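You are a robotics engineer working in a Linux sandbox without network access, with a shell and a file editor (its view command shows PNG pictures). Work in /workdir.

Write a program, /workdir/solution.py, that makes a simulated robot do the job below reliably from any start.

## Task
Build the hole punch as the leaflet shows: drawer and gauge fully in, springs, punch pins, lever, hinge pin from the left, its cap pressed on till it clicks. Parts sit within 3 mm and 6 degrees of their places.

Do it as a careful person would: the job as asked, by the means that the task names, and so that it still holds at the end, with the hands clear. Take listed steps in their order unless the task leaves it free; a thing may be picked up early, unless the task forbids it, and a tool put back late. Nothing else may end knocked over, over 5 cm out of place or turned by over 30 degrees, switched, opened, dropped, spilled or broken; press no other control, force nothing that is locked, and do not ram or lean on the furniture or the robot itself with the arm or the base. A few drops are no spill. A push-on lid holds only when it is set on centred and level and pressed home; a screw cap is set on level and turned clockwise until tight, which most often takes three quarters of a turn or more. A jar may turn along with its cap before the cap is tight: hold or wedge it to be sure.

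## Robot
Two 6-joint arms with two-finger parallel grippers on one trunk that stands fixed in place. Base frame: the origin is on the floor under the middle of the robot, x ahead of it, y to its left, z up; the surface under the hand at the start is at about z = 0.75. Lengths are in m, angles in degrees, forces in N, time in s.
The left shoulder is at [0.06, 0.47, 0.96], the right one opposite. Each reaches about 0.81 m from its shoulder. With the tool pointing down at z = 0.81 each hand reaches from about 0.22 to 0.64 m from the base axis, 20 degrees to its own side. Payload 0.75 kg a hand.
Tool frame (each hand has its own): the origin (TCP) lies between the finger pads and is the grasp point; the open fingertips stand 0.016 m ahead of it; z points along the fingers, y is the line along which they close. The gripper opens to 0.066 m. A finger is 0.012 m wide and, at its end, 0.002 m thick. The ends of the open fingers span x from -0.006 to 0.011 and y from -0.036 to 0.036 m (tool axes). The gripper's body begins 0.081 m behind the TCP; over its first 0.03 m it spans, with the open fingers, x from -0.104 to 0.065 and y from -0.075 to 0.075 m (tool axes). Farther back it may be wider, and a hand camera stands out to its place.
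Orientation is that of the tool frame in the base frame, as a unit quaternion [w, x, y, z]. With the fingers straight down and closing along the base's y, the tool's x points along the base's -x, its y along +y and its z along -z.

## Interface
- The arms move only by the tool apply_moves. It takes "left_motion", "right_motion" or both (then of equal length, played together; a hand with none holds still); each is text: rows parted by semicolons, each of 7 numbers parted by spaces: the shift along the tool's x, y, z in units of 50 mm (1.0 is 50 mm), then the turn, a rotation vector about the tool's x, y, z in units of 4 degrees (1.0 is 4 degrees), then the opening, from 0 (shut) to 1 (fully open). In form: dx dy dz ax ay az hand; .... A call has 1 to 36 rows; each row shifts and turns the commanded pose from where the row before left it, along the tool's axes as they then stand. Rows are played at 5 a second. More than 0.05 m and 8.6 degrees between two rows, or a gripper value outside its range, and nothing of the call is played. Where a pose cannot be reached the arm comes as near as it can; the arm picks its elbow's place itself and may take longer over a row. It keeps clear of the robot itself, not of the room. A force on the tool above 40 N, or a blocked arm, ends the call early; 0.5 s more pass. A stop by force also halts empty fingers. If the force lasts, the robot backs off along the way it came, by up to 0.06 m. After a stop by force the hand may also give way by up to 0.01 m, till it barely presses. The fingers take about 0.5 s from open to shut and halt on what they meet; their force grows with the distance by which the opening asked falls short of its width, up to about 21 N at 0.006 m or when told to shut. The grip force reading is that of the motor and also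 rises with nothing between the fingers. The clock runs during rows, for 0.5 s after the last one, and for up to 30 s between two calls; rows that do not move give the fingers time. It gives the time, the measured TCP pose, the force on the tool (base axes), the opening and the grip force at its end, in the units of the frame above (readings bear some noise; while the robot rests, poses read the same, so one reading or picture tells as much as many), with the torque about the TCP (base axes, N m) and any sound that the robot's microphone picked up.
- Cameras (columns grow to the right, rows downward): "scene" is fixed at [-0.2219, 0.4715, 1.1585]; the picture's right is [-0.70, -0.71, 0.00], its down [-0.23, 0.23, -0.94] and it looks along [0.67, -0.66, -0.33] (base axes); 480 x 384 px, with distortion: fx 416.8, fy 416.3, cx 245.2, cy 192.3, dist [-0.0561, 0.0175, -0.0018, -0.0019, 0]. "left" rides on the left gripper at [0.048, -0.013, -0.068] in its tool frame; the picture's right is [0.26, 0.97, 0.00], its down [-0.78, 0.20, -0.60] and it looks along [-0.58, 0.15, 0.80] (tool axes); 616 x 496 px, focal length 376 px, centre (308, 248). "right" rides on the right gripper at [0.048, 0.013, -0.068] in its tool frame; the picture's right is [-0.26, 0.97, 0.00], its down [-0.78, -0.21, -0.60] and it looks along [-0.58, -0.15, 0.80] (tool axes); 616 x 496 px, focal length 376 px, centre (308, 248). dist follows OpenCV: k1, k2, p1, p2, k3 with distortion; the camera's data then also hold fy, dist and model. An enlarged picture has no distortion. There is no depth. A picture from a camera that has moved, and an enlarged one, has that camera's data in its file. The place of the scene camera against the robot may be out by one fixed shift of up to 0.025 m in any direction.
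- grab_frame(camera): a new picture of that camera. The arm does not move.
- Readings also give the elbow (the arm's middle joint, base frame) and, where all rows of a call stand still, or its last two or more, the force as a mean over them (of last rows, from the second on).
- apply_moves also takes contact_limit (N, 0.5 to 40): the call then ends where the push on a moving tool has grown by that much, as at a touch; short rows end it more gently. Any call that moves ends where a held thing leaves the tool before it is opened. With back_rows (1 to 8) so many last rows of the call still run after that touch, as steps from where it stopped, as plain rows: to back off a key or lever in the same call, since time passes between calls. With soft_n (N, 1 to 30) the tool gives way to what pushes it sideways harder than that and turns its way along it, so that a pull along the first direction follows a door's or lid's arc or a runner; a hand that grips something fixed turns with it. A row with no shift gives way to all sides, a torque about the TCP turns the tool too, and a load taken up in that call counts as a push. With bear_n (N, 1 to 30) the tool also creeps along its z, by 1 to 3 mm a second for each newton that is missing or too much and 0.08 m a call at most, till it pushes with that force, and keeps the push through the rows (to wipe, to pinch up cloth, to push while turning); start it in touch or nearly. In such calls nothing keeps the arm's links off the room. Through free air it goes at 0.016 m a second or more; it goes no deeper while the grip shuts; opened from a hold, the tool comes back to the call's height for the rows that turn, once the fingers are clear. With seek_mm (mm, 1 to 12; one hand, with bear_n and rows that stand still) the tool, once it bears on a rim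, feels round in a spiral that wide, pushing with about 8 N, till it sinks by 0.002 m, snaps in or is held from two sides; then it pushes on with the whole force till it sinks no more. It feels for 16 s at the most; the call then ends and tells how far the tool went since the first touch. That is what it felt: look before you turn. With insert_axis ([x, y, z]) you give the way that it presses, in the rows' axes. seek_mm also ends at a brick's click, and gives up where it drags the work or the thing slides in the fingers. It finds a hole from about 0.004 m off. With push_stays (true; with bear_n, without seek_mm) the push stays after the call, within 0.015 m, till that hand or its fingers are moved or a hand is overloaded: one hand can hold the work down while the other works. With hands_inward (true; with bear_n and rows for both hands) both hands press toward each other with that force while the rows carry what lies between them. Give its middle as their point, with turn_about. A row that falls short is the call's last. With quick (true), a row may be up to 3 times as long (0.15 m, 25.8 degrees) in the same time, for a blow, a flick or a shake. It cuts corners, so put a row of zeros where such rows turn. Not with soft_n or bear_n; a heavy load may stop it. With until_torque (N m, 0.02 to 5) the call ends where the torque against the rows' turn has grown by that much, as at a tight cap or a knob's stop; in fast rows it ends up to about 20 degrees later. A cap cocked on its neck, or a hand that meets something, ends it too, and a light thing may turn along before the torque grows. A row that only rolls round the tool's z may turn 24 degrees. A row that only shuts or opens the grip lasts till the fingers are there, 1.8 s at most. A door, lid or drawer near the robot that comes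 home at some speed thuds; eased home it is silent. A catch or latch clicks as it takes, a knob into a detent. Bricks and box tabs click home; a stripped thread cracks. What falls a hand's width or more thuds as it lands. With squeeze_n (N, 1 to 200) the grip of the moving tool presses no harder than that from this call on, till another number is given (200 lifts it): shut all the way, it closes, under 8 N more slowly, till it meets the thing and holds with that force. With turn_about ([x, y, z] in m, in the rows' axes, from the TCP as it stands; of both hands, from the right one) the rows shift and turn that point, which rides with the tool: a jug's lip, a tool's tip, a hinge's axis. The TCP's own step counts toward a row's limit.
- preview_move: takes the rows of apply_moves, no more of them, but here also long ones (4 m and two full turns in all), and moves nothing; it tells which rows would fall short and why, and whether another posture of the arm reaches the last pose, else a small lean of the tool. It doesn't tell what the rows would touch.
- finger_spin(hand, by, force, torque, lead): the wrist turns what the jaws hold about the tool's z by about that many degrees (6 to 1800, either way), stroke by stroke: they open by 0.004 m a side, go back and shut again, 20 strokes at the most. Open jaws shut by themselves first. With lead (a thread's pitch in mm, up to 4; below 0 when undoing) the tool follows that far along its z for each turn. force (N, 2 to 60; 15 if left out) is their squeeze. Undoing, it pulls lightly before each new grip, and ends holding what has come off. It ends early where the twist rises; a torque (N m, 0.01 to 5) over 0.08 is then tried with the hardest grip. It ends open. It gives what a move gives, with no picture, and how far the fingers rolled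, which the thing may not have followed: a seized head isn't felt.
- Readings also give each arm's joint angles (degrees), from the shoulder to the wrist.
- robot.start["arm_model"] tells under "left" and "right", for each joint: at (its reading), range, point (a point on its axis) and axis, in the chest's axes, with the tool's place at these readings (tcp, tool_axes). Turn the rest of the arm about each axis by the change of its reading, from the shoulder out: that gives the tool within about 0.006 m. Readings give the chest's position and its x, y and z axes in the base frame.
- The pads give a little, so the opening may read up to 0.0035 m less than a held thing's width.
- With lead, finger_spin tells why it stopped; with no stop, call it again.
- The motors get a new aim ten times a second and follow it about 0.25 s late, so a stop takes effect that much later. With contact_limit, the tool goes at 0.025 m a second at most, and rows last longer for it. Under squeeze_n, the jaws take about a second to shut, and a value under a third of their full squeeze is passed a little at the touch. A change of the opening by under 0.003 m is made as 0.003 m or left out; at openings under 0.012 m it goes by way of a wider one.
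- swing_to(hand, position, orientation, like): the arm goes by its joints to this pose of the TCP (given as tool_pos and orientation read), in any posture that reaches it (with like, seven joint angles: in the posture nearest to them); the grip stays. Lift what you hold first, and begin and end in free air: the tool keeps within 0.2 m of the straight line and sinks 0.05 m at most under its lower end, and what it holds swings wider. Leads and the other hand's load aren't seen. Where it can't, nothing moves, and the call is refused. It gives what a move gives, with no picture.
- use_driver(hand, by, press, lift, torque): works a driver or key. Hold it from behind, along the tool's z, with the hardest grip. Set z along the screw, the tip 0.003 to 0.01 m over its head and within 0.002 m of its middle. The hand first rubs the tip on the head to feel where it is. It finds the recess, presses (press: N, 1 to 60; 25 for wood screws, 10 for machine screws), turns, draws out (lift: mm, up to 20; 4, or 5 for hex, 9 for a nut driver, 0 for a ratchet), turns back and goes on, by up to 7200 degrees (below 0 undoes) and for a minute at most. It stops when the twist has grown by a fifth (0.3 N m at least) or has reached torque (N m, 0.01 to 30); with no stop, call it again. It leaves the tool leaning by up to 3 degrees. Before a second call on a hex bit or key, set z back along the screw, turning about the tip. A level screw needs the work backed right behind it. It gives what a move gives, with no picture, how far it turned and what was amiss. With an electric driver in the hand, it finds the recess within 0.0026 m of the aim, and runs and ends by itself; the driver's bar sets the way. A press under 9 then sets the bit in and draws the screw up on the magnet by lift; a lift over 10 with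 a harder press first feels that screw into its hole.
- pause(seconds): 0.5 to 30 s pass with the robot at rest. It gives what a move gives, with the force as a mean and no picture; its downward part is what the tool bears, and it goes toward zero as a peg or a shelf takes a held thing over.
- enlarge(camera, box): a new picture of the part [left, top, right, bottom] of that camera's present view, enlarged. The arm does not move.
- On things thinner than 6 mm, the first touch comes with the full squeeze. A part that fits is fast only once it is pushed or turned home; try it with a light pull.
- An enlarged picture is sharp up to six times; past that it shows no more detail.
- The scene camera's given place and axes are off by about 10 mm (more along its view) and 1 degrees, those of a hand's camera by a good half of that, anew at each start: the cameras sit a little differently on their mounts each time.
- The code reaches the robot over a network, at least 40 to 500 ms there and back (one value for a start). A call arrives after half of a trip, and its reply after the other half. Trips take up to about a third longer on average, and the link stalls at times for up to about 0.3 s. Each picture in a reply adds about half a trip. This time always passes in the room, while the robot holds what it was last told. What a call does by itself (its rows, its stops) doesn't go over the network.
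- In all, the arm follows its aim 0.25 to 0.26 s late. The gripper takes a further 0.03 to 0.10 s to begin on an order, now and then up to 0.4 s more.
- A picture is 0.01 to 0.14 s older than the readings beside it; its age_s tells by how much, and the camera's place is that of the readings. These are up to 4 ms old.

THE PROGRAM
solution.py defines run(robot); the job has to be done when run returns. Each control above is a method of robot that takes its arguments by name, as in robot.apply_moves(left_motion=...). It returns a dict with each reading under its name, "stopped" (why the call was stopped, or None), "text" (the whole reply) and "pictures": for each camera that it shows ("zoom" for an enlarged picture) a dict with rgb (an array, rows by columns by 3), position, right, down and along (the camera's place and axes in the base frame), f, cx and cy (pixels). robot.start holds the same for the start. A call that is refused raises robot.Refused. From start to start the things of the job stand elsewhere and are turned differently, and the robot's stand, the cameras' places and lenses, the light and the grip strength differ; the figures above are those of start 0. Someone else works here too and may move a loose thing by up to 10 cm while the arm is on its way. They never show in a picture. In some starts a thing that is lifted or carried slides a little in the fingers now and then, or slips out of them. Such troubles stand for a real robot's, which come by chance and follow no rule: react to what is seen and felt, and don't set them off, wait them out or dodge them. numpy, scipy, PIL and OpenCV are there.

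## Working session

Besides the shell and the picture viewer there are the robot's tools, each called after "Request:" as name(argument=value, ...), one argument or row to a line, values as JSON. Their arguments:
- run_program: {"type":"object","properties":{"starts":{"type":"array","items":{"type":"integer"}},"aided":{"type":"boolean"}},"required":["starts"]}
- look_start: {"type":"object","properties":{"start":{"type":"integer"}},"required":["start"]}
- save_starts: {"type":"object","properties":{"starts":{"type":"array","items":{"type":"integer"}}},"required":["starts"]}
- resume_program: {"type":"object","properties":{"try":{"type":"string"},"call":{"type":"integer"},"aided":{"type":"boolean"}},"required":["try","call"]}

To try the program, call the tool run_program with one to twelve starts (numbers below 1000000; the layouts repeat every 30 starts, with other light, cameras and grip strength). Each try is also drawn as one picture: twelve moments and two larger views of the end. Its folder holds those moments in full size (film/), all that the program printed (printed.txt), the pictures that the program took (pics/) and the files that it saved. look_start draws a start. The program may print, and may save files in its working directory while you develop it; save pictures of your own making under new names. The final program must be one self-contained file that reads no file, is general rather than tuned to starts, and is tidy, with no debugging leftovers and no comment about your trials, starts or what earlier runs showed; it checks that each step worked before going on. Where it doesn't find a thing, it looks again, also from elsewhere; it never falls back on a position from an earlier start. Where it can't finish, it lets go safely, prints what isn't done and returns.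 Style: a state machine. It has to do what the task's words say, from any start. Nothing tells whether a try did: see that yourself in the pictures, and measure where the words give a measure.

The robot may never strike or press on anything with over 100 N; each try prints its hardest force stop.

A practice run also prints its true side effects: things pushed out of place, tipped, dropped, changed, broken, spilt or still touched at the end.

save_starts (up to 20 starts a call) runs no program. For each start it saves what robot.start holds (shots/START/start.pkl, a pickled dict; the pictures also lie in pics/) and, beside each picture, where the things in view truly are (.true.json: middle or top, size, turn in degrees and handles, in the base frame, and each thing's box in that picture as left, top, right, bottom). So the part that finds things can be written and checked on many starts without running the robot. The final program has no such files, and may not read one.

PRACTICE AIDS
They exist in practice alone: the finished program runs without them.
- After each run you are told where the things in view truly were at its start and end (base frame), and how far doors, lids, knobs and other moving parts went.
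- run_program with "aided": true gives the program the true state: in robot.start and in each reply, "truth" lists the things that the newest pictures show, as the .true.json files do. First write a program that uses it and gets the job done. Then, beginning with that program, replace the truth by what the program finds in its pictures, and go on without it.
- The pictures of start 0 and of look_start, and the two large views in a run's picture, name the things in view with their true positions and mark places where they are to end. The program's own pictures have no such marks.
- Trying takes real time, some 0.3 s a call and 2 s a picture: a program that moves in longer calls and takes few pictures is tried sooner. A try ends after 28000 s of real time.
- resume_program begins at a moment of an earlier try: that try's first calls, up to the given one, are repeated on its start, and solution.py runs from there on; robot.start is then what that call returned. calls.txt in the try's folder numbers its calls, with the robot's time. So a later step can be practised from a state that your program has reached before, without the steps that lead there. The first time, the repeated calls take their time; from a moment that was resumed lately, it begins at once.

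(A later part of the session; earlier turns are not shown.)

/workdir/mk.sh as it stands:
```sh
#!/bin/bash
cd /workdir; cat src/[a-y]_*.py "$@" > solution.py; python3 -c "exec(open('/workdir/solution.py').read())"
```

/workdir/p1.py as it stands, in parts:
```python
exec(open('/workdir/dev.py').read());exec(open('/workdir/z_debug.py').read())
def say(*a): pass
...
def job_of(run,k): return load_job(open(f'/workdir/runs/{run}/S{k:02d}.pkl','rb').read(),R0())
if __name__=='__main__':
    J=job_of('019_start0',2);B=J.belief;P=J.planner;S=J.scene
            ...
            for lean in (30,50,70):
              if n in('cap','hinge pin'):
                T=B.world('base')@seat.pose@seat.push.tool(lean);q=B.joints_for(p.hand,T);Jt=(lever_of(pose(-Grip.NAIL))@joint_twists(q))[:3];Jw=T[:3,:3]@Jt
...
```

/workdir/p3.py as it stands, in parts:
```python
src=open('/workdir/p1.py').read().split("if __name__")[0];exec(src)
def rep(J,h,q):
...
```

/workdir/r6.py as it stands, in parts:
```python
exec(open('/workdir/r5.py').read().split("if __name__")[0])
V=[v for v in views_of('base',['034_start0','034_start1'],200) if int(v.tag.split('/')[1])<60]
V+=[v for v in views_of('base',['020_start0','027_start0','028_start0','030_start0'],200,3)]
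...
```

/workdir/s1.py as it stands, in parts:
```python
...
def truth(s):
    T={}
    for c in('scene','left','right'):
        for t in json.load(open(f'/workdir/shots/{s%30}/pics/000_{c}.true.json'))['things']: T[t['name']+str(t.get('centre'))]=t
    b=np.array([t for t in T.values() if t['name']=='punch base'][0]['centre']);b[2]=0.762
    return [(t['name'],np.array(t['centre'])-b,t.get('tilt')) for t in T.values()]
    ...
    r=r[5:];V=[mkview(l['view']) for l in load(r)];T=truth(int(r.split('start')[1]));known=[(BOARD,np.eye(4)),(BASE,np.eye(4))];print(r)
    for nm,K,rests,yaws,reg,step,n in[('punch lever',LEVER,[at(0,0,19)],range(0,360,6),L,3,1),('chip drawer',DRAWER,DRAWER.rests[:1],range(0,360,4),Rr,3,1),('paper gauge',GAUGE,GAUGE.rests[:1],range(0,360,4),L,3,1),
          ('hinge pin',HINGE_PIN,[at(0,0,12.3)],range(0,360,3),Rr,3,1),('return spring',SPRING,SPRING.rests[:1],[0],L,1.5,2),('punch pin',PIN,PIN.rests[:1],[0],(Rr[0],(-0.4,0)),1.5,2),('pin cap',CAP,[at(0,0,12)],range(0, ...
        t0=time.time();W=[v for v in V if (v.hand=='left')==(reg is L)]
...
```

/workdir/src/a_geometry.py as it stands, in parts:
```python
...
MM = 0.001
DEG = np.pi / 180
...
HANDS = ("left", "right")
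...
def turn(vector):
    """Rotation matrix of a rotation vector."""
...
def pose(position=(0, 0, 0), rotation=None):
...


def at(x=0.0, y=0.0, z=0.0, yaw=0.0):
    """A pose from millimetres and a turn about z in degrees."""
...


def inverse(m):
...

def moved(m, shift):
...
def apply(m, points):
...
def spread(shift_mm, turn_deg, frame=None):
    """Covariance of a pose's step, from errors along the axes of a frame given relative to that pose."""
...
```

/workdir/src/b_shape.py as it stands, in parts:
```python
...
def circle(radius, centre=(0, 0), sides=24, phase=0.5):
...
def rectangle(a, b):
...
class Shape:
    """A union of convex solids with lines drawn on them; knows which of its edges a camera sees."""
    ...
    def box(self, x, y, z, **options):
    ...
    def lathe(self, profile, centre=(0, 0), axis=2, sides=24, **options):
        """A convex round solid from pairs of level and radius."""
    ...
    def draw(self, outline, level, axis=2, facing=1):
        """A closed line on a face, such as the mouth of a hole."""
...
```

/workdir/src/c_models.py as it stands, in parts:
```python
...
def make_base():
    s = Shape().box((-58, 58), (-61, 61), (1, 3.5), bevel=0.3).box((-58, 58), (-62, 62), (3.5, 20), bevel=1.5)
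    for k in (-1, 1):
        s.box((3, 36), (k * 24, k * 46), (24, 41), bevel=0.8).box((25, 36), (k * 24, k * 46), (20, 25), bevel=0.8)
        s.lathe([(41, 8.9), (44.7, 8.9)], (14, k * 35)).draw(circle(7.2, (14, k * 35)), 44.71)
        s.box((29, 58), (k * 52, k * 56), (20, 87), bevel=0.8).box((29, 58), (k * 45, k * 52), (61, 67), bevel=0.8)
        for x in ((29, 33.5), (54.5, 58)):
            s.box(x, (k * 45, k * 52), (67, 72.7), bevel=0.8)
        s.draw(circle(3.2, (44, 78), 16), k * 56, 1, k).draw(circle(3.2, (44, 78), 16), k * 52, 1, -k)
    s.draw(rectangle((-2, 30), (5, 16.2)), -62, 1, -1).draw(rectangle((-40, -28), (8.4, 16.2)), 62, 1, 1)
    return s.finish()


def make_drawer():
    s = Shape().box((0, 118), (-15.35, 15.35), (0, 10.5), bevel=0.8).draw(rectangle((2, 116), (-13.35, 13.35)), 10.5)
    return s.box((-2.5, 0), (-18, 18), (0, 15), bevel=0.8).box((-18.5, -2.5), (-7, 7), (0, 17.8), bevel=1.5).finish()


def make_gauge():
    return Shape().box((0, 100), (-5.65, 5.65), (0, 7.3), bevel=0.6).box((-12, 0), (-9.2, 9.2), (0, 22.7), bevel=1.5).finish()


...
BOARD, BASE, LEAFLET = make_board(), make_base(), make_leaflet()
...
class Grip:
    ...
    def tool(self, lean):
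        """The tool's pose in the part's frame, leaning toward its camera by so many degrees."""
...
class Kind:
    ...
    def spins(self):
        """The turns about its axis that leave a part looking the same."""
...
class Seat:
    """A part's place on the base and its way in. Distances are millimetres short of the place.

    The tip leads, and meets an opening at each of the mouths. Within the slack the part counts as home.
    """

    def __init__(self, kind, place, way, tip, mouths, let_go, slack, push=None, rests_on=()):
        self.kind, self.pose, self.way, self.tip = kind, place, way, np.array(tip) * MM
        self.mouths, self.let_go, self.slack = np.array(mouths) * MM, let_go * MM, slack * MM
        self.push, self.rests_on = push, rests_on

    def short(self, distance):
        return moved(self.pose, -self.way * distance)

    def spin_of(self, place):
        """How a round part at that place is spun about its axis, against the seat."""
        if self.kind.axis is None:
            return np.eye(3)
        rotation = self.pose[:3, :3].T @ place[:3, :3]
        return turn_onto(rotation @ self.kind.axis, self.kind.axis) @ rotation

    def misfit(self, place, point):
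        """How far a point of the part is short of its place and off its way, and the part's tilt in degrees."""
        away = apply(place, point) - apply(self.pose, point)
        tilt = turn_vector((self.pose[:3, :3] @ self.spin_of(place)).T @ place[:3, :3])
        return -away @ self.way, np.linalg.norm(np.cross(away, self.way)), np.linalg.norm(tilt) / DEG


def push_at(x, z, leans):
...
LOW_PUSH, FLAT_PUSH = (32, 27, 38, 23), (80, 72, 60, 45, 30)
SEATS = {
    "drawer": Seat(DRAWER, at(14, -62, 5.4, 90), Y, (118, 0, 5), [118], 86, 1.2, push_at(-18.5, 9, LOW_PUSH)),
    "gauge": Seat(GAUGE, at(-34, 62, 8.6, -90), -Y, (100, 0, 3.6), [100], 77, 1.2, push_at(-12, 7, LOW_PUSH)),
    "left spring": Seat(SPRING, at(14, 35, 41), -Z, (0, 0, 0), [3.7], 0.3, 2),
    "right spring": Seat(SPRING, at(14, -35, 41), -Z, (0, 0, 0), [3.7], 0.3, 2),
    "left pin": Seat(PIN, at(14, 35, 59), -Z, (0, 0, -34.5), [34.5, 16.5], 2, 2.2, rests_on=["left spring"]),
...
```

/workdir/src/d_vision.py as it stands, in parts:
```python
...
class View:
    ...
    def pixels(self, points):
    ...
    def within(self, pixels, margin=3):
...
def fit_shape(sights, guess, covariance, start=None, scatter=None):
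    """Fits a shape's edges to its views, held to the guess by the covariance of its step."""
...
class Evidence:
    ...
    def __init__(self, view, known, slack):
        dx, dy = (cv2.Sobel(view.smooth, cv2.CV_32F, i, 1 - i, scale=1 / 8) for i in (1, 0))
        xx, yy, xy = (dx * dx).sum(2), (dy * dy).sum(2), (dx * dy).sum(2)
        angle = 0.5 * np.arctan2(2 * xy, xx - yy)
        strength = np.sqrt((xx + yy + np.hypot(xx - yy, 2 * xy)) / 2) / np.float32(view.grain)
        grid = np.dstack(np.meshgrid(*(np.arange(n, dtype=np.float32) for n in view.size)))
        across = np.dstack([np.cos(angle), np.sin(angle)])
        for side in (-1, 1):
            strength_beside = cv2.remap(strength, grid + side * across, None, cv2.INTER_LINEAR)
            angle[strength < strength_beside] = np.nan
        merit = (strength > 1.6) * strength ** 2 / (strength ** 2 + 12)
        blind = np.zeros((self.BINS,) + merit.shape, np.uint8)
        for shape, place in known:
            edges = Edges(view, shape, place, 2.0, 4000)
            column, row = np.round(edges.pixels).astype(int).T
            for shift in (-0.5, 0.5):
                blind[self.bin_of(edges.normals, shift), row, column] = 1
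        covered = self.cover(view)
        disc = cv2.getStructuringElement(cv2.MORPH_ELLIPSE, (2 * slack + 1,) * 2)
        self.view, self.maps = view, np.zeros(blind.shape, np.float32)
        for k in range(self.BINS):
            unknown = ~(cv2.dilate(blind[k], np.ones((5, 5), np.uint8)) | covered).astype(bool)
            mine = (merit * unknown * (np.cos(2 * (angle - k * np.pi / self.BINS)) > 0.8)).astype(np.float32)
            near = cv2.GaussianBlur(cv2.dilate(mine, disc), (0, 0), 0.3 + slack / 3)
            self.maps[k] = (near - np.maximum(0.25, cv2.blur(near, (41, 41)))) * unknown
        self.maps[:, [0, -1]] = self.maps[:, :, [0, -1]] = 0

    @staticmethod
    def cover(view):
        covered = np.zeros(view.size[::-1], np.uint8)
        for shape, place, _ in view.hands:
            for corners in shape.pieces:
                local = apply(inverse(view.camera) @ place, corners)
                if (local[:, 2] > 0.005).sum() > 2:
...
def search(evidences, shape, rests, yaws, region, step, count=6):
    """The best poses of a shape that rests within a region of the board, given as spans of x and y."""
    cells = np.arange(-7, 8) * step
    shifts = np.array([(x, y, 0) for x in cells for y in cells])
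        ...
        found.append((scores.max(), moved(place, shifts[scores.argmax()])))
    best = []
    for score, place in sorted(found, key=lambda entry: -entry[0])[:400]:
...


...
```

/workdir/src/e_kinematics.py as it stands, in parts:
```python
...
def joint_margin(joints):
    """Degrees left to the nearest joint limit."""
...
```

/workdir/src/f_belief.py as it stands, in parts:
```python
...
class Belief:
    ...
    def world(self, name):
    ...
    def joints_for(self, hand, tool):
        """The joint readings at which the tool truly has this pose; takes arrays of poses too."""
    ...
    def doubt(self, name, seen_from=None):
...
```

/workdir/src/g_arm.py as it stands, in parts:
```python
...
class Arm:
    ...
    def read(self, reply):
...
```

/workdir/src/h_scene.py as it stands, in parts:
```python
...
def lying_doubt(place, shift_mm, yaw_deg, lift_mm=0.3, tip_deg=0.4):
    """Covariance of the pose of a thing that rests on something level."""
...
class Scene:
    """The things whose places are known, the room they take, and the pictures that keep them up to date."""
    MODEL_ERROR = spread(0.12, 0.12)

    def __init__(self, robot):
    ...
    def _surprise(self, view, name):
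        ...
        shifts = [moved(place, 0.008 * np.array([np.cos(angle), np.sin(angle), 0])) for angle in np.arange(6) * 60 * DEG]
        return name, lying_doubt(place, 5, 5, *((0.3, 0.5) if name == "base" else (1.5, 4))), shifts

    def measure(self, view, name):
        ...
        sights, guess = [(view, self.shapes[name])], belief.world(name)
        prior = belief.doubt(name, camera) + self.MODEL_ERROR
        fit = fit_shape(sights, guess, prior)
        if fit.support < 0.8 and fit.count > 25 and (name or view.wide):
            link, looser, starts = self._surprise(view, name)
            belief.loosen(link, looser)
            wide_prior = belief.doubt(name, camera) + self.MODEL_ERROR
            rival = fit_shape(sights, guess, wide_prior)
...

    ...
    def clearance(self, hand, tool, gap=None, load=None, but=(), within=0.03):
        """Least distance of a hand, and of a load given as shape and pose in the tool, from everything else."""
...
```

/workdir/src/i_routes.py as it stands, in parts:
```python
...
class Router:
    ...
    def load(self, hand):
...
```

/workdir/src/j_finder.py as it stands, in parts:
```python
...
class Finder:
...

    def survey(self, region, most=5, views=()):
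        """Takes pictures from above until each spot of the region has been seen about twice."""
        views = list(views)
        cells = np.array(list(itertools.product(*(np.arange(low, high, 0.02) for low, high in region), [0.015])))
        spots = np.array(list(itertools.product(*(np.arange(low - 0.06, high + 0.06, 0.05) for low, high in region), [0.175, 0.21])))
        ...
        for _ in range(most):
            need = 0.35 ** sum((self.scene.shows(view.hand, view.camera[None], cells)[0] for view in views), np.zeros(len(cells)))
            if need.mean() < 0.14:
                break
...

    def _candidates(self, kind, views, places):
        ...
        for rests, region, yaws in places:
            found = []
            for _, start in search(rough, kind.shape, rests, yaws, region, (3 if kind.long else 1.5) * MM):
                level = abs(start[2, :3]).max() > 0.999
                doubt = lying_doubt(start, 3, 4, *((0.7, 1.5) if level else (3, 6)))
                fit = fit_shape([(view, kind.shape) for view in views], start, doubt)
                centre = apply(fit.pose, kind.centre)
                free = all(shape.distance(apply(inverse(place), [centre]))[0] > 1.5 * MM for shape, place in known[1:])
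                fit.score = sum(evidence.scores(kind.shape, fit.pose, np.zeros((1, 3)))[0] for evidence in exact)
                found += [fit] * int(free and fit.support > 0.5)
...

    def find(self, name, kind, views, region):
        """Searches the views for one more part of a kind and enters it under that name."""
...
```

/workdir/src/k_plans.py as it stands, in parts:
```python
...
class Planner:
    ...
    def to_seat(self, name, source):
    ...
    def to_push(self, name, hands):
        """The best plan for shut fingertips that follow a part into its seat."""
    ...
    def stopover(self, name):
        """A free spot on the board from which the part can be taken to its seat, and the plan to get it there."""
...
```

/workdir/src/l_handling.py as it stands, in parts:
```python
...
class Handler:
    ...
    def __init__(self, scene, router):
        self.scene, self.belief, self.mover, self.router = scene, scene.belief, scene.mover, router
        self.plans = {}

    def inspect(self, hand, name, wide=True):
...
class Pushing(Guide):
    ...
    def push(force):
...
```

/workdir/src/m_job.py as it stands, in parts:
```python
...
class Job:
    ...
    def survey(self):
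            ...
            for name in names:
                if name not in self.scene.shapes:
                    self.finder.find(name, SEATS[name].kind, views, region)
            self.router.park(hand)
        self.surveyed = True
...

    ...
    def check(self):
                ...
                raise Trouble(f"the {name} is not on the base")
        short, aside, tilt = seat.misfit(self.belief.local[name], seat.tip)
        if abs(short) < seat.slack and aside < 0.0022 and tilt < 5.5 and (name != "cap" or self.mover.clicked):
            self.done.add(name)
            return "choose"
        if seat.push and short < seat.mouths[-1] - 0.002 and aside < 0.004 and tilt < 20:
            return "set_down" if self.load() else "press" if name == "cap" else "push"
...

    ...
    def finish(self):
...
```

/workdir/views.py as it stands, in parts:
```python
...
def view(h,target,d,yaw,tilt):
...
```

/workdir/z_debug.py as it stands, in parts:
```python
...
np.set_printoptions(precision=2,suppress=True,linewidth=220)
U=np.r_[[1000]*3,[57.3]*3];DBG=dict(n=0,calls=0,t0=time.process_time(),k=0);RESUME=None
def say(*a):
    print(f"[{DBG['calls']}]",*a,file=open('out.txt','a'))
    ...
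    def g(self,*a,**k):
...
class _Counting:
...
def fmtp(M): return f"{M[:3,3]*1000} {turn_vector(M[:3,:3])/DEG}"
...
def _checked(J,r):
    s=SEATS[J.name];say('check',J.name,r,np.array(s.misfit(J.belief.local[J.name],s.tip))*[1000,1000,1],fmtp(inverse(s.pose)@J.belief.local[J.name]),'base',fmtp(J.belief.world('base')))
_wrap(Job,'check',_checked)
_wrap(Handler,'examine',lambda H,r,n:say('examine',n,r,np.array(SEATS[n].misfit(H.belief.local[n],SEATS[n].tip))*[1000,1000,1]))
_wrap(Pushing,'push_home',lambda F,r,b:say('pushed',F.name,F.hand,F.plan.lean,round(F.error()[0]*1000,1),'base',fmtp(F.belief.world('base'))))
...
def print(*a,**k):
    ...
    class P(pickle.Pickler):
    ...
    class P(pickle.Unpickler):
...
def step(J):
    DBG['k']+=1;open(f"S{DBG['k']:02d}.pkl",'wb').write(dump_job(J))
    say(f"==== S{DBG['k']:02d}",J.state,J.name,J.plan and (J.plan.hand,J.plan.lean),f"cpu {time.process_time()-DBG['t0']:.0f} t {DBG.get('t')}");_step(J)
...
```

View /workdir/pics/a.png

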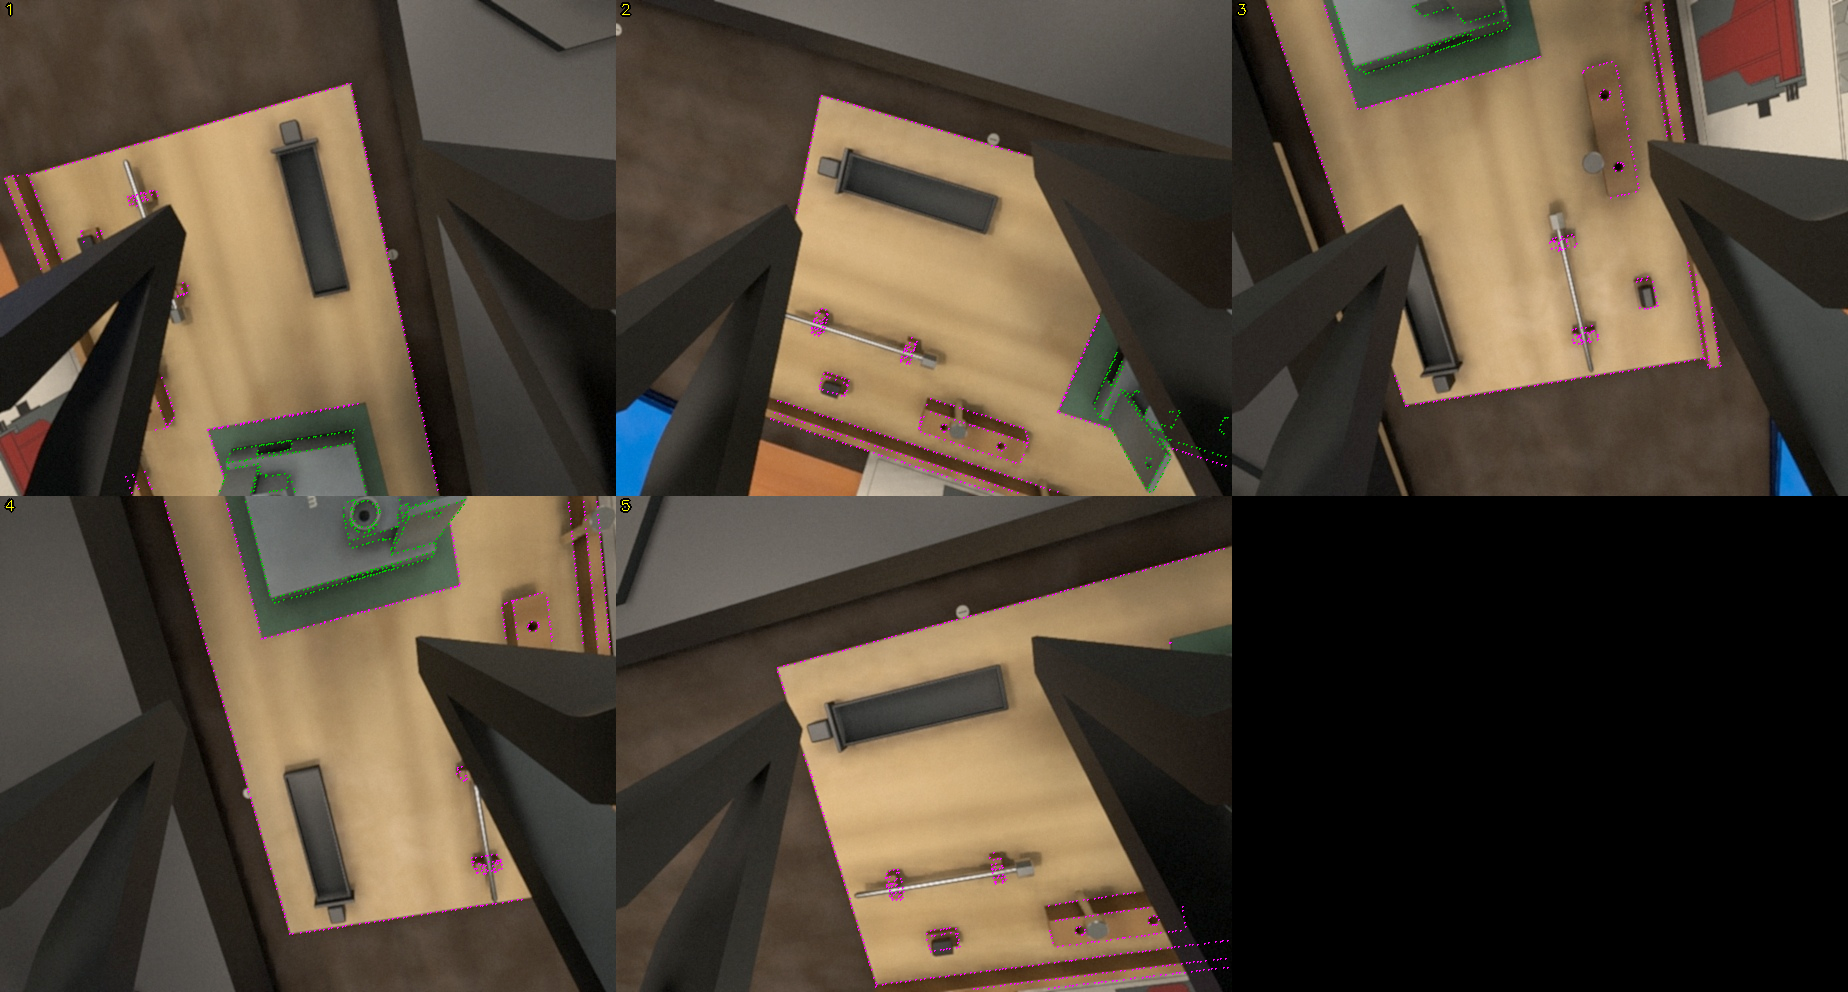

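```bash
cd /workdir; cat > ed.py <<'P'
import glob
def rep(a,b,n=1):
    hits=[f for f in sorted(glob.glob('/workdir/src/*.py'))+['/workdir/z_debug.py'] if a in open(f).read()]
    assert len(hits)==1,(hits,a)
    s=open(hits[0]).read();assert s.count(a)==n,(s.count(a),a);open(hits[0],'w').write(s.replace(a,b))
def repspan(a,z,b):
    "replace from the start of a up to (not including) z"
    hits=[f for f in sorted(glob.glob('/workdir/src/*.py')) if a in open(f).read()]
    assert len(hits)==1,(hits,a)
    s=open(hits[0]).read();assert s.count(a)==1,a;i=s.index(a);j=s.index(z,i+len(a)) if z else len(s);open(hits[0],'w').write(s[:i]+b+s[j:])
P
python3 - <<'P'
from ed import *
rep("box((-58, 58), (-61, 61), (1, 3.5), bevel=0.3)","box((-57.7, 57.7), (-61.6, 61.6), (1, 3.5), bevel=0.3)")
rep("s.lathe([(41, 8.9), (44.7, 8.9)], (14, k * 35)).draw(circle(7.2, (14, k * 35)), 44.71)","s.lathe([(41, 9), (44.9, 9)], (14, k * 35)).draw(circle(7.5, (14, k * 35)), 44.91)")
rep("s.draw(circle(3.2, (44, 78), 16), k * 56, 1, k).draw(circle(3.2, (44, 78), 16), k * 52, 1, -k)","s.draw(circle(3.05, (44, 78.1), 16), k * 56, 1, k).draw(circle(3.05, (44, 78.1), 16), k * 52, 1, -k)")
rep("rectangle((-2, 30), (5, 16.2))","rectangle((-1.9, 29.9), (3.6, 16))")
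repspan("    s = Shape().box((0, 118), (-15.35","def make_gauge",'''    s = Shape().box((0, 119), (-15.3, 15.3), (0, 10.6), bevel=0.8).draw(rectangle((2.1, 116.4), (-13.4, 13.4)), 10.6)
    return s.box((-2.65, 0), (-17.95, 17.95), (-1, 14), bevel=0.8).box((-18, -2.65), (-6.9, 6.9), (-1.4, 16.6), bevel=1.5).finish()


''')
rep('at(14, -62, 5.4, 90), Y, (118, 0, 5), [118], 86, 1.2, push_at(-18.5, 9, LOW_PUSH))','at(14, -62, 4.8, 90), Y, (119, 0, 5), [119], 87, 1.5, push_at(-18, 8, LOW_PUSH))')
rep('[100], 77, 1.2,','[100], 77, 1.5,')
rep("    MODEL_ERROR = spread(0.12, 0.12)\n","    MODEL_ERROR, SIZE_ERROR = spread(0.12, 0.12), 0.25 * MM\n")
rep("return name, lying_doubt(place, 5, 5, *((0.3, 0.5) if name == \"base\" else (1.5, 4))), shifts\n",'''return name, lying_doubt(place, 5, 5, *((0.01, 0.01) if name == "base" else (1.5, 4))), shifts

    def _model_error(self, view, name):
        """A part's size is known too roughly to tell its distance well."""
        if name not in SEATS:
            return self.MODEL_ERROR
        shape = self.shapes[name]
        sight = np.r_[apply(inverse(self.belief.world(name)), view.camera[:3, 3]) - shape.middle, 0, 0, 0]
        return self.MODEL_ERROR + np.outer(sight, sight) * (self.SIZE_ERROR / min(2 * shape.radius, 0.04)) ** 2
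''')
rep("""        prior = belief.doubt(name, camera) + self.MODEL_ERROR
        fit = fit_shape(sights, guess, prior)
        if fit.support < 0.8""","""        error = self._model_error(view, name)
        prior = belief.doubt(name, camera) + error
        fit = fit_shape(sights, guess, prior)
        if fit.support < 0.8""")
rep("wide_prior = belief.doubt(name, camera) + self.MODEL_ERROR","wide_prior = belief.doubt(name, camera) + error")
# search: only the views that show a tile best
repspan("    found = []\n    for tile, rest, yaw in","    best = []",'''    found = []
    for tile in tiles:
        showing = heapq.nlargest(3, evidences, key=lambda evidence: evidence.shows(np.r_[tile, 0.015]))
        for rest, yaw in itertools.product(rests, yaws):
            place = pose([*tile, 0], turn(Z * yaw * DEG)) @ rest
            scores = sum(evidence.scores(shape, place, shifts) for evidence in showing)
            found.append((scores.max(), moved(place, shifts[scores.argmax()])))
''')
rep("        self.maps[:, [0, -1]] = self.maps[:, :, [0, -1]] = 0\n",'''        self.maps[:, [0, -1]] = self.maps[:, :, [0, -1]] = 0
        self.openness = cv2.blur(1 - covered.astype(np.float32), (121, 121), borderType=cv2.BORDER_CONSTANT)

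    def shows(self, point):
        """The share of the surroundings of a point that the picture shows."""
        pixel = self.view.pixels(point)
        return self.openness[int(pixel[1]), int(pixel[0])] if self.view.within(pixel) else 0.0
''')
rep("for low, high in region), [0.015])))","for low, high in region), [0.03])))")
rep("need = 0.35 ** sum(","need = 0.2 ** sum(")
rep("if need.mean() < 0.14:","if need.mean() < enough:")
rep("def survey(self, region, most=5, views=()):","def survey(self, region, most=6, views=(), enough=0.06):")
rep("""                if name not in self.scene.shapes:
                    self.finder.find(name, SEATS[name].kind, views, region)
""","""                if name not in self.scene.shapes and not self.finder.find(name, SEATS[name].kind, views, region):
                    views = self.finder.survey(region, 2, views, 0)
                    self.finder.find(name, SEATS[name].kind, views, region)
""")
rep("""        short, aside, tilt = seat.misfit(self.belief.local[name], seat.tip)
        if abs(short) < seat.slack and aside < 0.0022 and tilt < 5.5 and""","""        short, aside, tilt = seat.misfit(self.belief.local[name], seat.mark)
        if -0.004 < short < seat.slack and aside < 0.003 and tilt < 6 and""")
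rep("if seat.push and short < seat.mouths[-1] - 0.002 and aside < 0.004 and tilt < 20:","if seat.push and short < seat.mouths[-1] - 0.002 and aside < 0.007 and tilt < 20:")
rep("        self.push, self.rests_on = push, rests_on\n","        self.push, self.rests_on = push, rests_on\n        self.mark = push.point if push else kind.shape.middle\n")
rep("Within the slack the part counts as home.","Within the slack the part counts as home;\n    that is measured at its mark, which stays in sight.")
rep("s.misfit(J.belief.local[J.name],s.tip)","s.misfit(J.belief.local[J.name],s.mark)")
rep("SEATS[n].misfit(H.belief.local[n],SEATS[n].tip)","SEATS[n].misfit(H.belief.local[n],SEATS[n].mark)")
rep("    DBG['k']+=1;open(","    if sum(J.setbacks.values())>LIMIT or time.process_time()-DBG['t0']>900: J.state='end';say('DEV STOP');return\n    DBG['k']+=1;open(")
rep("RESUME=None\n","RESUME=None;LIMIT=3\n")
rep("        self.plans = {}\n","        self.plans, self.view = {}, None\n")
P
grep -n "cells = np.array(list(itertools.product(\*" src/j_finder.py; ./mk.sh z_debug.py
```

```text
62:        cells = np.array(list(itertools.product(*(np.arange(low, high, 0.02) for low, high in region), [0.03])))
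```

```bash
cd /workdir; cat > p4.py <<'P'
exec(open('/workdir/p1.py').read().split("if __name__")[0])
def layout(k):
    T={}
    for f in glob.glob(f'/workdir/shots/{k}/pics/*.true.json'):
        for t in json.load(open(f))['things']:
            if not any(np.allclose(t['centre'],u['centre']) for u in T.setdefault(t['name'],[])): T[t['name']].append(t)
    J=job_of('034_start0',2);B=J.belief;c=np.r_[T['punch base'][0]['centre'][:2],0.762]
    B.local['stand']=moved(B.local['stand'],np.array([0.375,-0.05,0.762])-c)
    for n,kind in SEATS.items(): J.scene.shapes[n]=kind.kind.shape
    J.scene.shapes['base']=BASE
    def put(n,t,yaw):
        k=SEATS[n].kind;m=pose(rotation=turn(Z*yaw*DEG))@k.rests[0];p=np.array(t['centre'])-c
        B.local[n]=moved(m,(p-apply(m,k.shape.middle))*(X+Y))
    put('drawer',T['chip drawer'][0],T['chip drawer'][0]['yaw']+180);put('gauge',T['paper gauge'][0],T['paper gauge'][0]['yaw'])
    for nm,tn in(('spring','return spring'),('pin','punch pin')):
        for side,t in zip(('left','right'),sorted(T[tn],key=lambda t:-t['centre'][1])): put(f'{side} {nm}',t,0)
    for n,tn in(('lever','punch lever'),('hinge pin','hinge pin'),('cap','pin cap')):
        off=np.array(T[tn][0]['centre'])-c-apply(B.local[n],SEATS[n].kind.shape.middle)
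        if np.linalg.norm(off[:2])>0.004: print('   moved',n,off,T[tn][0])
    return J,c
if __name__=='__main__':
  for k in map(int,sys.argv[1:]):
    J,c=layout(k);B=J.belief;P=J.planner;out=[];t=time.time()
    for n,seat in SEATS.items():
        pl=P.to_seat(n,B.world(n))
        s=n[0]+n.split()[-1][:2]+':'
        if not pl:
            r=P.stopover(n)
            s+='(NONE)' if r is None else f'(via {r[1].hand[0]}{r[1].lean} {r[1].cost:.0f})'
            if r: B.local[n]=r[0];pl=P.to_seat(n,B.world(n))
        if pl: s+=f'{pl[0].hand[0]}{pl[0].lean} {pl[0].cost:.0f}'
        B.put(n,'base',seat.short(seat.let_go),spread(1,1))
        if seat.push:
            p=P.to_push(n,HANDS);s+=' P'+(f'{p.hand[0]}{p.lean} {p.cost:.0f}' if p else 'NONE')
        B.put(n,'base',seat.pose,spread(1,1));out.append(s)
    print(k,c[:2],' | '.join(out),f'{time.time()-t:.0f}s',flush=True)
P
export OMP_NUM_THREADS=1 OPENBLAS_NUM_THREADS=1; (python3 p4.py $(seq 0 14) > p4a.txt 2>&1 &); python3 p4.py $(seq 15 29) > p4b.txt 2>&1; sleep 20; cat p4a.txt p4b.txt
```

```text
0 [ 0.38 -0.05] ddr:r12 19 Pr32 5 | gga:l20 14 Pl32 6 | lsp:l20 11 | rsp:l28 15 | lpi:r20 9 | rpi:r20 8 | lle:l28 30 | hpi:(via r20 11)l20 17 Pl80 7 | cca:r20 8 Pr80 11 8s
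1 [ 0.33 -0.05] ddr:r20 13 Pr32 6 | gga:l20 12 Pl32 7 | lsp:l20 13 | rsp:l20 12 | lpi:r20 8 | rpi:r20 8 | lle:l20 18 | hpi:(via r20 11)l20 16 Pl80 9 | cca:r20 8 Pr80 13 9s
2 [0.42 0.05] ddr:r20 10 Pr32 5 | gga:l20 11 Pl32 5 | lsp:l20 12 | rsp:l20 11 | lpi:r36 20 | rpi:r28 13 | lle:l12 7 | hpi:(via r0 12)l20 17 Pl80 6 | cca:r28 14 Pr80 11 6s
3 [ 0.33 -0.05] ddr:r20 14 Pr32 6 | gga:l20 9 Pl32 7 | lsp:l20 11 | rsp:l20 12 | lpi:r20 8 | rpi:r20 8 | lle:l20 18 | hpi:(via r20 11)l20 16 Pl80 9 | cca:r20 8 Pr80 13 9s
4 [ 0.38 -0.05] ddr:r20 12 Pr32 5 | gga:l20 14 Pl32 6 | lsp:l20 14 | rsp:l28 16 | lpi:r20 8 | rpi:r20 8 | lle:l28 30 | hpi:(via r20 11)l20 17 Pl80 7 | cca:r20 8 Pr80 11 8s
5 [ 0.33 -0.15] ddr:r12 20 Pr32 5 | gga:l20 10 Pl32 7 | lsp:r28 17 | rsp:r20 18 | lpi:r20 9 | rpi:r20 8 | lle:(via l12 5)r12 5 | hpi:(via r20 11)l28 22 Pl80 8 | cca:r20 8 Pr80 14 15s
6 [ 0.38 -0.1 ] ddr:r20 9 Pr32 5 | gga:l20 13 Pl32 5 | lsp:l28 18 | rsp:l36 33 | lpi:r20 8 | rpi:r20 8 | lle:(via l12 5)r12 8 | hpi:(via r20 11)l20 22 Pl80 7 | cca:r20 8 Pr80 11 12s
7 [0.38 0.  ] ddr:r20 12 Pr32 5 | gga:l20 14 Pl32 6 | lsp:l20 10 | rsp:l20 13 | lpi:r20 8 | rpi:r20 9 | lle:l12 9 | hpi:(via r0 12)l20 16 Pl80 7 | cca:r20 8 Pr80 10 8s
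15 [ 0.33 -0.1 ] ddr:r20 11 Pr32 5 | gga:l20 15 Pl32 7 | lsp:l20 14 | rsp:r20 18 | lpi:r20 9 | rpi:r20 8 | lle:(via l12 5)r12 6 | hpi:(via r20 10)l20 17 Pl80 8 | cca:r20 8 Pr80 14 14s
16 [0.38 0.  ] ddr:(via r0 7)r20 8 Pr32 5 | gga:l20 14 Pl32 6 | lsp:l20 10 | rsp:l20 11 | lpi:r20 10 | rpi:r20 9 | lle:l12 9 | hpi:(via r0 12)l20 16 Pl80 7 | cca:r20 8 Pr80 10 10s
17 [0.42 0.  ] ddr:r20 10 Pr32 4 | gga:l20 12 Pl32 5 | lsp:l20 11 | rsp:l28 15 | lpi:r28 13 | rpi:r20 9 | lle:l20 19 | hpi:(via r0 12)l20 17 Pl80 7 | cca:r20 9 Pr80 11 7s
18 [0.42 0.05] ddr:r20 11 Pr32 5 | gga:l20 14 Pl32 5 | lsp:l20 10 | rsp:l20 14 | lpi:r36 21 | rpi:r28 13 | lle:l12 7 | hpi:(via r0 12)l20 17 Pl80 6 | cca:r28 14 Pr80 11 7s
19 [0.38 0.  ] ddr:r20 11 Pr32 5 | gga:l12 17 Pl32 6 | lsp:l20 10 | rsp:l20 11 | lpi:r20 12 | rpi:r20 9 | lle:l12 9 | hpi:(via r0 12)l20 16 Pl80 7 | cca:r20 8 Pr80 10 8s
20 [ 0.33 -0.1 ] ddr:r20 13 Pr32 5 | gga:l12 17 Pl32 7 | lsp:l20 14 | rsp:l28 26 | lpi:r20 8 | rpi:r20 8 | lle:(via l12 5)r12 6 | hpi:(via r20 10)l20 17 Pl80 8 | cca:r20 8 Pr80 14 14s
Traceback (most recent call last):
  File "/workdir/p4.py", line 23, in <module>
    J,c=layout(k);B=J.belief;P=J.planner;out=[];t=time.time()
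        ~~~~~~^^^
  File "/workdir/p4.py", line 14, in layout
    put('drawer',T['chip drawer'][0],T['chip drawer'][0]['yaw']+180);put('gauge',T['paper gauge'][0],T['paper gauge'][0]['yaw'])
                                                                                 ~^^^^^^^^^^^^^^^
KeyError: 'paper gauge'
```

```bash
cd /workdir; python3 - <<'P'
s=open('p4.py').read()
s=s.replace("    put('drawer',T['chip drawer'][0],T['chip drawer'][0]['yaw']+180);put('gauge',T['paper gauge'][0],T['paper gauge'][0]['yaw'])","    for t in T.get('chip drawer',[])[:1]: put('drawer',t,t['yaw']+180)\n    for t in T.get('paper gauge',[])[:1]: put('gauge',t,t['yaw'])")
s=s.replace("sorted(T[tn],","sorted(T.get(tn,[]),").replace("        off=np","        if tn not in T: continue\n        off=np")
open('p4.py','w').write(s)
P
cat p4a.txt | tail -n +9; export OMP_NUM_THREADS=1 OPENBLAS_NUM_THREADS=1; (python3 p4.py $(seq 8 14) > p4a2.txt 2>&1 &); python3 p4.py $(seq 21 29) > p4b.txt 2>&1; sleep 5; cat p4a2.txt p4b.txt
```

```text
8 [ 0.33 -0.1 ] ddr:r20 12 Pr32 5 | gga:l20 17 Pl32 7 | lsp:l20 13 | rsp:r20 18 | lpi:r20 8 | rpi:r20 8 | lle:(via l12 5)r12 6 | hpi:(via r20 10)l20 17 Pl80 8 | cca:r20 8 Pr80 14 14s
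8 [ 0.33 -0.1 ] ddr:r20 12 Pr32 5 | gga:l20 17 Pl32 7 | lsp:l20 13 | rsp:r20 18 | lpi:r20 8 | rpi:r20 8 | lle:(via l12 5)r12 6 | hpi:(via r20 10)l20 17 Pl80 8 | cca:r20 8 Pr80 14 21s
9 [0.42 0.05] ddr:r20 10 Pr32 5 | gga:l20 12 Pl32 5 | lsp:l20 10 | rsp:l20 11 | lpi:r36 23 | rpi:r28 13 | lle:l12 7 | hpi:(via r0 12)l20 17 Pl80 6 | cca:r28 14 Pr80 11 10s
10 [0.38 0.  ] ddr:r20 11 Pr32 5 | gga:l20 17 Pl32 6 | lsp:l20 10 | rsp:l20 11 | lpi:r20 9 | rpi:r20 9 | lle:l12 9 | hpi:(via r0 12)l20 16 Pl80 7 | cca:r20 8 Pr80 10 11s
11 [ 0.33 -0.05] ddr:r20 10 Pr32 6 | gga:l12 17 Pl32 7 | lsp:l20 11 | rsp:l20 13 | lpi:r20 8 | rpi:r20 8 | lle:l20 18 | hpi:(via r20 11)l20 16 Pl80 9 | cca:r20 8 Pr80 13 13s
12 [ 0.33 -0.05] ddr:r20 14 Pr32 6 | gga:l20 15 Pl32 7 | lsp:l20 11 | rsp:l20 14 | lpi:r20 8 | rpi:r20 8 | lle:l20 18 | hpi:(via r20 11)l20 16 Pl80 9 | cca:r20 8 Pr80 13 13s
13 [ 0.33 -0.05] ddr:r12 15 Pr32 6 | gga:l20 17 Pl32 7 | lsp:l20 11 | rsp:l20 12 | lpi:r20 8 | rpi:r20 8 | lle:l20 18 | hpi:(via r20 11)l20 16 Pl80 9 | cca:r20 8 Pr80 13 11s
14 [ 0.33 -0.05] ddr:r20 13 Pr32 6 | gga:l20 16 Pl32 7 | lsp:l20 11 | rsp:l20 12 | lpi:r20 8 | rpi:r20 8 | lle:l20 18 | hpi:(via r20 11)l20 16 Pl80 9 | cca:r20 8 Pr80 13 9s
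21 [ 0.33 -0.1 ] ddr:r20 13 Pr32 5 | gga:l20 16 Pl32 7 | lsp:l20 13 | rsp:l28 26 | lpi:r20 8 | rpi:r20 8 | lle:(via l12 5)r12 6 | hpi:(via r20 10)l20 17 Pl80 8 | cca:r20 8 Pr80 14 24s
22 [ 0.33 -0.15] ddr:r20 10 Pr32 5 | gga:l20 14 Pl32 7 | lsp:l36 23 | rsp:r20 11 | lpi:r20 8 | rpi:r20 8 | lle:(via l12 5)r12 5 | hpi:(via r20 11)l28 22 Pl80 8 | cca:r20 8 Pr80 14 25s
23 [0.33 0.  ] ddr:r12 15 Pr32 6 | gga:l20 18 Pl32 7 | lsp:(NONE) | rsp:l20 16 | lpi:r20 8 | rpi:r20 9 | lle:l12 7 | hpi:(via r0 11)l20 16 Pl80 9 | cca:r20 8 Pr80 12 253s
24 [0.33 0.05] ddr:r20 9 Pr32 6 | gga:l20 18 Pl32 7 | lsp:l20 10 | rsp:l20 10 | lpi:r20 11 | rpi:r20 9 | lle:l12 7 | hpi:(via r0 11)l20 16 Pl80 11 | cca:r20 8 Pr80 12 9s
25 [ 0.33 -0.05] ddr:r20 13 Pr32 6 | gga:l12 22 Pl32 7 | lsp:l20 11 | rsp:l20 12 | lpi:r20 8 | rpi:r20 8 | lle:l20 18 | hpi:(via r20 11)l20 16 Pl80 9 | cca:r20 8 Pr80 13 9s
26 [ 0.33 -0.15] ddr:r20 11 Pr32 5 | gga:(via l0 10)l20 11 Pl32 7 | lsp:r20 12 | rsp:r20 10 | lpi:r20 9 | rpi:r20 8 | lle:(via l12 5)r12 5 | hpi:(via r20 11)l28 22 Pl80 8 | cca:r20 8 Pr80 14 19s
27 [ 0.33 -0.1 ] ddr:r12 18 Pr32 5 | gga:(via l0 10)l20 10 Pl32 7 | lsp:l20 15 | rsp:l28 22 | lpi:r20 8 | rpi:r20 8 | lle:(via l12 5)r12 6 | hpi:(via r20 10)l20 17 Pl80 8 | cca:r20 8 Pr80 14 20s
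28 [ 0.33 -0.05] ddr:r12 17 Pr32 6 | gga:l20 17 Pl32 7 | lsp:l20 11 | rsp:l20 12 | lpi:r20 8 | rpi:r20 8 | lle:l20 18 | hpi:(via r20 11)l20 16 Pl80 9 | cca:r20 8 Pr80 13 9s
29 [ 0.33 -0.05] ddr:r20 12 Pr32 6 | gga:l20 17 Pl32 7 | lsp:l20 11 | rsp:l20 17 | lpi:r20 8 | rpi:r20 8 | lle:l20 18 | hpi:(via r20 11)l20 16 Pl80 9 | cca:r20 8 Pr80 13 9s
```

```bash
cd /workdir; cat > p5.py <<'P'
exec(open('/workdir/p4.py').read().split("if __name__=='__main__':\n  for k")[0])
J,c=layout(23);B=J.belief
for n in SEATS: print(n,fmtp(B.world(n)))
n='left spring';k=SEATS[n].kind;g=k.grips[0]
for lean in (5,20,36,-20,-45,50):
  out=[]
  for sp in k.spins():
    T=B.world(n)@sp@g.tool(lean);out.append(f"{joint_margin(B.joints_for('left',T)):.0f}/{J.scene.clearance('left',moved(T,Z*.002),0.022,but=[n])*1000:.0f}")
  print(lean,' '.join(out))
P
python3 p5.py; ls shots/23/pics
```

```text
drawer [ -64.79 -247.37    1.37] [-0.42  0.57 73.  ]
gauge [-82. 307.   0.] [  0.   0. -90.]
left spring [145. 175.   0.] [0. 0. 0.]
right spring [136.  95.   0.] [0. 0. 0.]
left pin [125.  -84.   34.5] [0. 0. 0.]
right pin [  96.  -160.    34.5] [0. 0. 0.]
lever [ 98.59 274.9   18.81] [-0.34  0.03 -0.16]
hinge pin [  58.47 -209.55   12.47] [  0.86  -0.7  -91.92]
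cap [ 114.9  -270.     11.69] [ 0.09 -0.1  90.49]
5 26/0 26/-1 26/-3 25/-3 24/-3 24/-4 23/-4 22/-4 15/-3 1/-3 -5/-3 9/-2 22/0 23/-2 23/-3 24/-3 25/-3 25/-4 26/-4 26/-4 27/-3 27/-3 27/-3 27/-1
20 26/1 30/-2 27/-2 24/-2 21/-3 18/-4 15/-4 12/-3 10/-3 0/-4 -6/-3 7/-2 12/-1 14/-2 17/-3 21/-4 24/-3 27/-3 29/-4 28/-4 22/-3 18/-2 18/-2 21/-2
36 18/1 30/-1 26/-1 21/-2 16/-4 10/-4 3/-4 -8/-5 -13/-16 -13/-21 -13/-26 -13/-26 -13/-20 1/-26 8/-26 14/-21 20/-16 25/-5 29/-4 21/-4 9/-4 -2/-2 -5/-1 7/-1
-20 10/-36 13/-41 16/-39 20/-26 23/-4 27/-3 29/-4 27/-4 21/-3 10/-2 1/-2 20/-2 25/1 30/-2 27/-2 24/-2 21/-3 17/-4 14/-4 10/-3 8/-13 6/-29 6/-39 7/-41
-45 -15/-73 -15/-72 -1/-44 9/-37 16/-23 22/-11 27/-9 25/-16 15/-15 8/-11 7/-12 13/-7 23/1 28/0 23/-3 17/-23 10/-29 2/-4 -15/-8 -15/-27 -15/-48 -15/-66 -15/-71 -15/-72
50 26/1 27/0 22/-11 16/-12 9/-11 -0/-9 -16/-4 -16/-21 -16/-34 -15/-43 -15/-55 -15/-59 -16/-55 -16/-59 -3/-53 7/-42 14/-34 21/-15 26/-4 29/-8 20/-8 4/-7 2/-1 18/-1
000_left.json
000_left.png
000_left.true.json
000_right.json
000_right.png
000_right.true.json
000_scene.json
000_scene.png
000_scene.true.json
```

Request:
look_start(
  start=23,
)

```text
time_s: 0.0
left_tool_pos: [0.3327, 0.1196, 0.9814]
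left_orientation: [-0.006, 0.002, 1.0, 0.009]
left_force: [0.6, 0.6, 0.4]
left_torque: [0.01, 0.0, -0.01]
left_finger_gap: 0.0659
left_finger_force: 0.1
left_joint angles: [52.1, 18.5, 0.0, 80.1, 0.0, 82.7, 51.8]
left_elbow: [0.153, 0.35, 1.2259]
right_tool_pos: [0.2643, -0.1179, 1.0678]
right_orientation: [-0.005, -0.002, 1.0, -0.009]
right_force: [0.1, -0.1, -0.8]
right_torque: [-0.01, -0.03, -0.02]
right_finger_gap: 0.0659
right_finger_force: 0.0
right_joint angles: [59.9, 10.2, 0.0, 75.4, 0.0, 95.5, 59.7]
right_elbow: [0.1159, -0.373, 1.2452]
chest position: [-0.0001, -0.0, 0.9601]
chest axes: [[1.0, 0.0, 0.0], [0.0, 1.0, 0.0], [0.0, 0.0, 1.0]]
pictures: runs/035_start23/pics/000_scene.png, runs/035_start23/pics/000_right.png, runs/035_start23/pics/000_left.png
```

```bash
cd /workdir; python3 - <<'P'
import cv2,numpy as np,json,glob
ims=[cv2.imread(f'shots/23/pics/000_{n}.png') for n in('left','scene')]
cv2.imwrite('pics/a.png',np.hstack([cv2.resize(ims[0],None,fx=1.5,fy=1.5,interpolation=cv2.INTER_CUBIC),cv2.resize(ims[1],(930,744),interpolation=cv2.INTER_CUBIC)]))
for k in range(30):
    T={}
    for f in glob.glob(f'shots/{k}/pics/*.true.json'):
        for t in json.load(open(f))['things']: T[t['name'],tuple(t['centre'])]=t
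    c=[np.array(t['centre']) for t in T.values() if t['name']=='punch base'][0]
    print(k,[(t['name'][-6:],*[int(round(x)) for x in (np.array(t['centre'])-np.r_[c[:2],.762])*1000],t['tilt']) for t in T.values() if t['name'] in('return spring','punch pin')])
P
```

```text
0 [('spring', 117, 91, 9, 0), ('ch pin', 117, -53, 21, 0), ('spring', 105, 175, 9, 0), ('ch pin', 133, -127, 21, 0)]
1 [('spring', 93, 93, 9, 0), ('ch pin', 146, -74, 21, 0), ('spring', 140, 213, 9, 0), ('ch pin', 94, -168, 21, 0)]
2 [('spring', 118, 86, 9, 0), ('ch pin', 137, -106, 21, 0), ('spring', 140, 147, 9, 0), ('ch pin', 90, -140, 21, 0)]
3 [('spring', 105, 110, 9, 0), ('ch pin', 147, -145, 21, 0), ('spring', 119, 163, 9, 0), ('ch pin', 112, -175, 21, 0)]
4 [('spring', 112, 81, 9, 0), ('ch pin', 116, -61, 21, 0), ('spring', 141, 210, 9, 0), ('ch pin', 98, -164, 21, 0)]
5 [('spring', 144, 113, 9, 0), ('ch pin', 114, -72, 21, 0), ('spring', 111, 200, 9, 0), ('ch pin', 112, -175, 21, 0)]
6 [('spring', 144, 139, 9, 0), ('ch pin', 126, -77, 21, 0), ('spring', 105, 175, 9, 0), ('ch pin', 95, -116, 21, 0)]
7 [('spring', 125, 71, 9, 0), ('ch pin', 112, -125, 21, 0), ('spring', 122, 201, 9, 0), ('ch pin', 85, -158, 21, 0)]
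8 [('spring', 92, 98, 9, 0), ('ch pin', 128, -69, 21, 0), ('spring', 120, 161, 9, 0), ('ch pin', 112, -175, 21, 0)]
9 [('spring', 80, 94, 9, 0), ('ch pin', 105, -65, 21, 0), ('spring', 131, 151, 9, 0), ('ch pin', 112, -175, 21, 0)]
10 [('spring', 125, 98, 9, 0), ('ch pin', 142, -89, 21, 0), ('spring', 135, 206, 9, 0), ('ch pin', 97, -148, 21, 0)]
11 [('spring', 124, 67, 9, 0), ('ch pin', 86, -53, 21, 0), ('spring', 122, 169, 9, 0), ('ch pin', 141, -174, 21, 0)]
12 [('spring', 103, 69, 9, 0), ('ch pin', 120, -41, 21, 0), ('spring', 125, 138, 9, 0), ('ch pin', 86, -103, 21, 0)]
13 [('spring', 76, 107, 9, 0), ('ch pin', 130, -97, 21, 0), ('spring', 105, 175, 9, 0), ('ch pin', 112, -175, 21, 0)]
14 [('spring', 109, 98, 9, 0), ('ch pin', 147, -73, 21, 0), ('spring', 134, 182, 9, 0), ('ch pin', 98, -160, 21, 0)]
15 [('spring', 131, 90, 9, 0), ('ch pin', 101, -60, 21, 0), ('spring', 137, 207, 9, 0), ('ch pin', 95, -184, 21, 0)]
16 [('spring', 105, 83, 9, 0), ('ch pin', 102, -70, 21, 0), ('spring', 131, 193, 9, 0), ('ch pin', 112, -175, 21, 0)]
17 [('spring', 138, 172, 9, 0), ('ch pin', 107, -73, 21, 0), ('spring', 131, 207, 9, 0), ('ch pin', 112, -175, 21, 0)]
18 [('spring', 134, 118, 9, 0), ('ch pin', 107, -70, 21, 0), ('spring', 136, 174, 9, 0), ('ch pin', 92, -168, 15, 51)]
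19 [('spring', 120, 122, 9, 0), ('ch pin', 113, -36, 21, 0), ('spring', 124, 197, 9, 0), ('ch pin', 112, -175, 21, 0)]
20 [('spring', 142, 148, 9, 0), ('ch pin', 139, -87, 21, 0), ('spring', 91, 202, 9, 0), ('ch pin', 93, -129, 21, 0)]
21 [('spring', 134, 101, 9, 0), ('ch pin', 99, -91, 21, 0), ('spring', 77, 173, 9, 0), ('ch pin', 112, -175, 21, 0)]
22 [('spring', 112, 87, 9, 0), ('ch pin', 87, -101, 21, 0), ('spring', 136, 183, 9, 0), ('ch pin', 112, -175, 21, 0)]
23 [('spring', 136, 95, 9, 0), ('ch pin', 125, -84, 21, 0), ('spring', 145, 175, 9, 0), ('ch pin', 96, -160, 21, 0)]
24 [('spring', 75, 126, 9, 0), ('ch pin', 106, -101, 21, 0), ('spring', 125, 142, 9, 0), ('ch pin', 112, -175, 21, 0)]
25 [('spring', 79, 96, 9, 0), ('ch pin', 147, -56, 21, 0), ('spring', 89, 131, 9, 0), ('ch pin', 98, -168, 21, 0)]
26 [('spring', 123, 65, 9, 0), ('ch pin', 108, -33, 21, 0), ('spring', 105, 175, 9, 0), ('ch pin', 138, -160, 21, 0)]
27 [('spring', 78, 86, 10, 8), ('ch pin', 125, -36, 21, 0), ('spring', 104, 108, 9, 0), ('ch pin', 112, -175, 21, 0)]
28 [('spring', 118, 83, 9, 0), ('ch pin', 112, -125, 21, 0), ('spring', 115, 200, 9, 0), ('ch pin', 112, -175, 21, 0)]
29 [('spring', 131, 82, 9, 0), ('ch pin', 112, -125, 21, 0), ('spring', 82, 189, 9, 0), ('ch pin', 112, -175, 21, 0)]
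```

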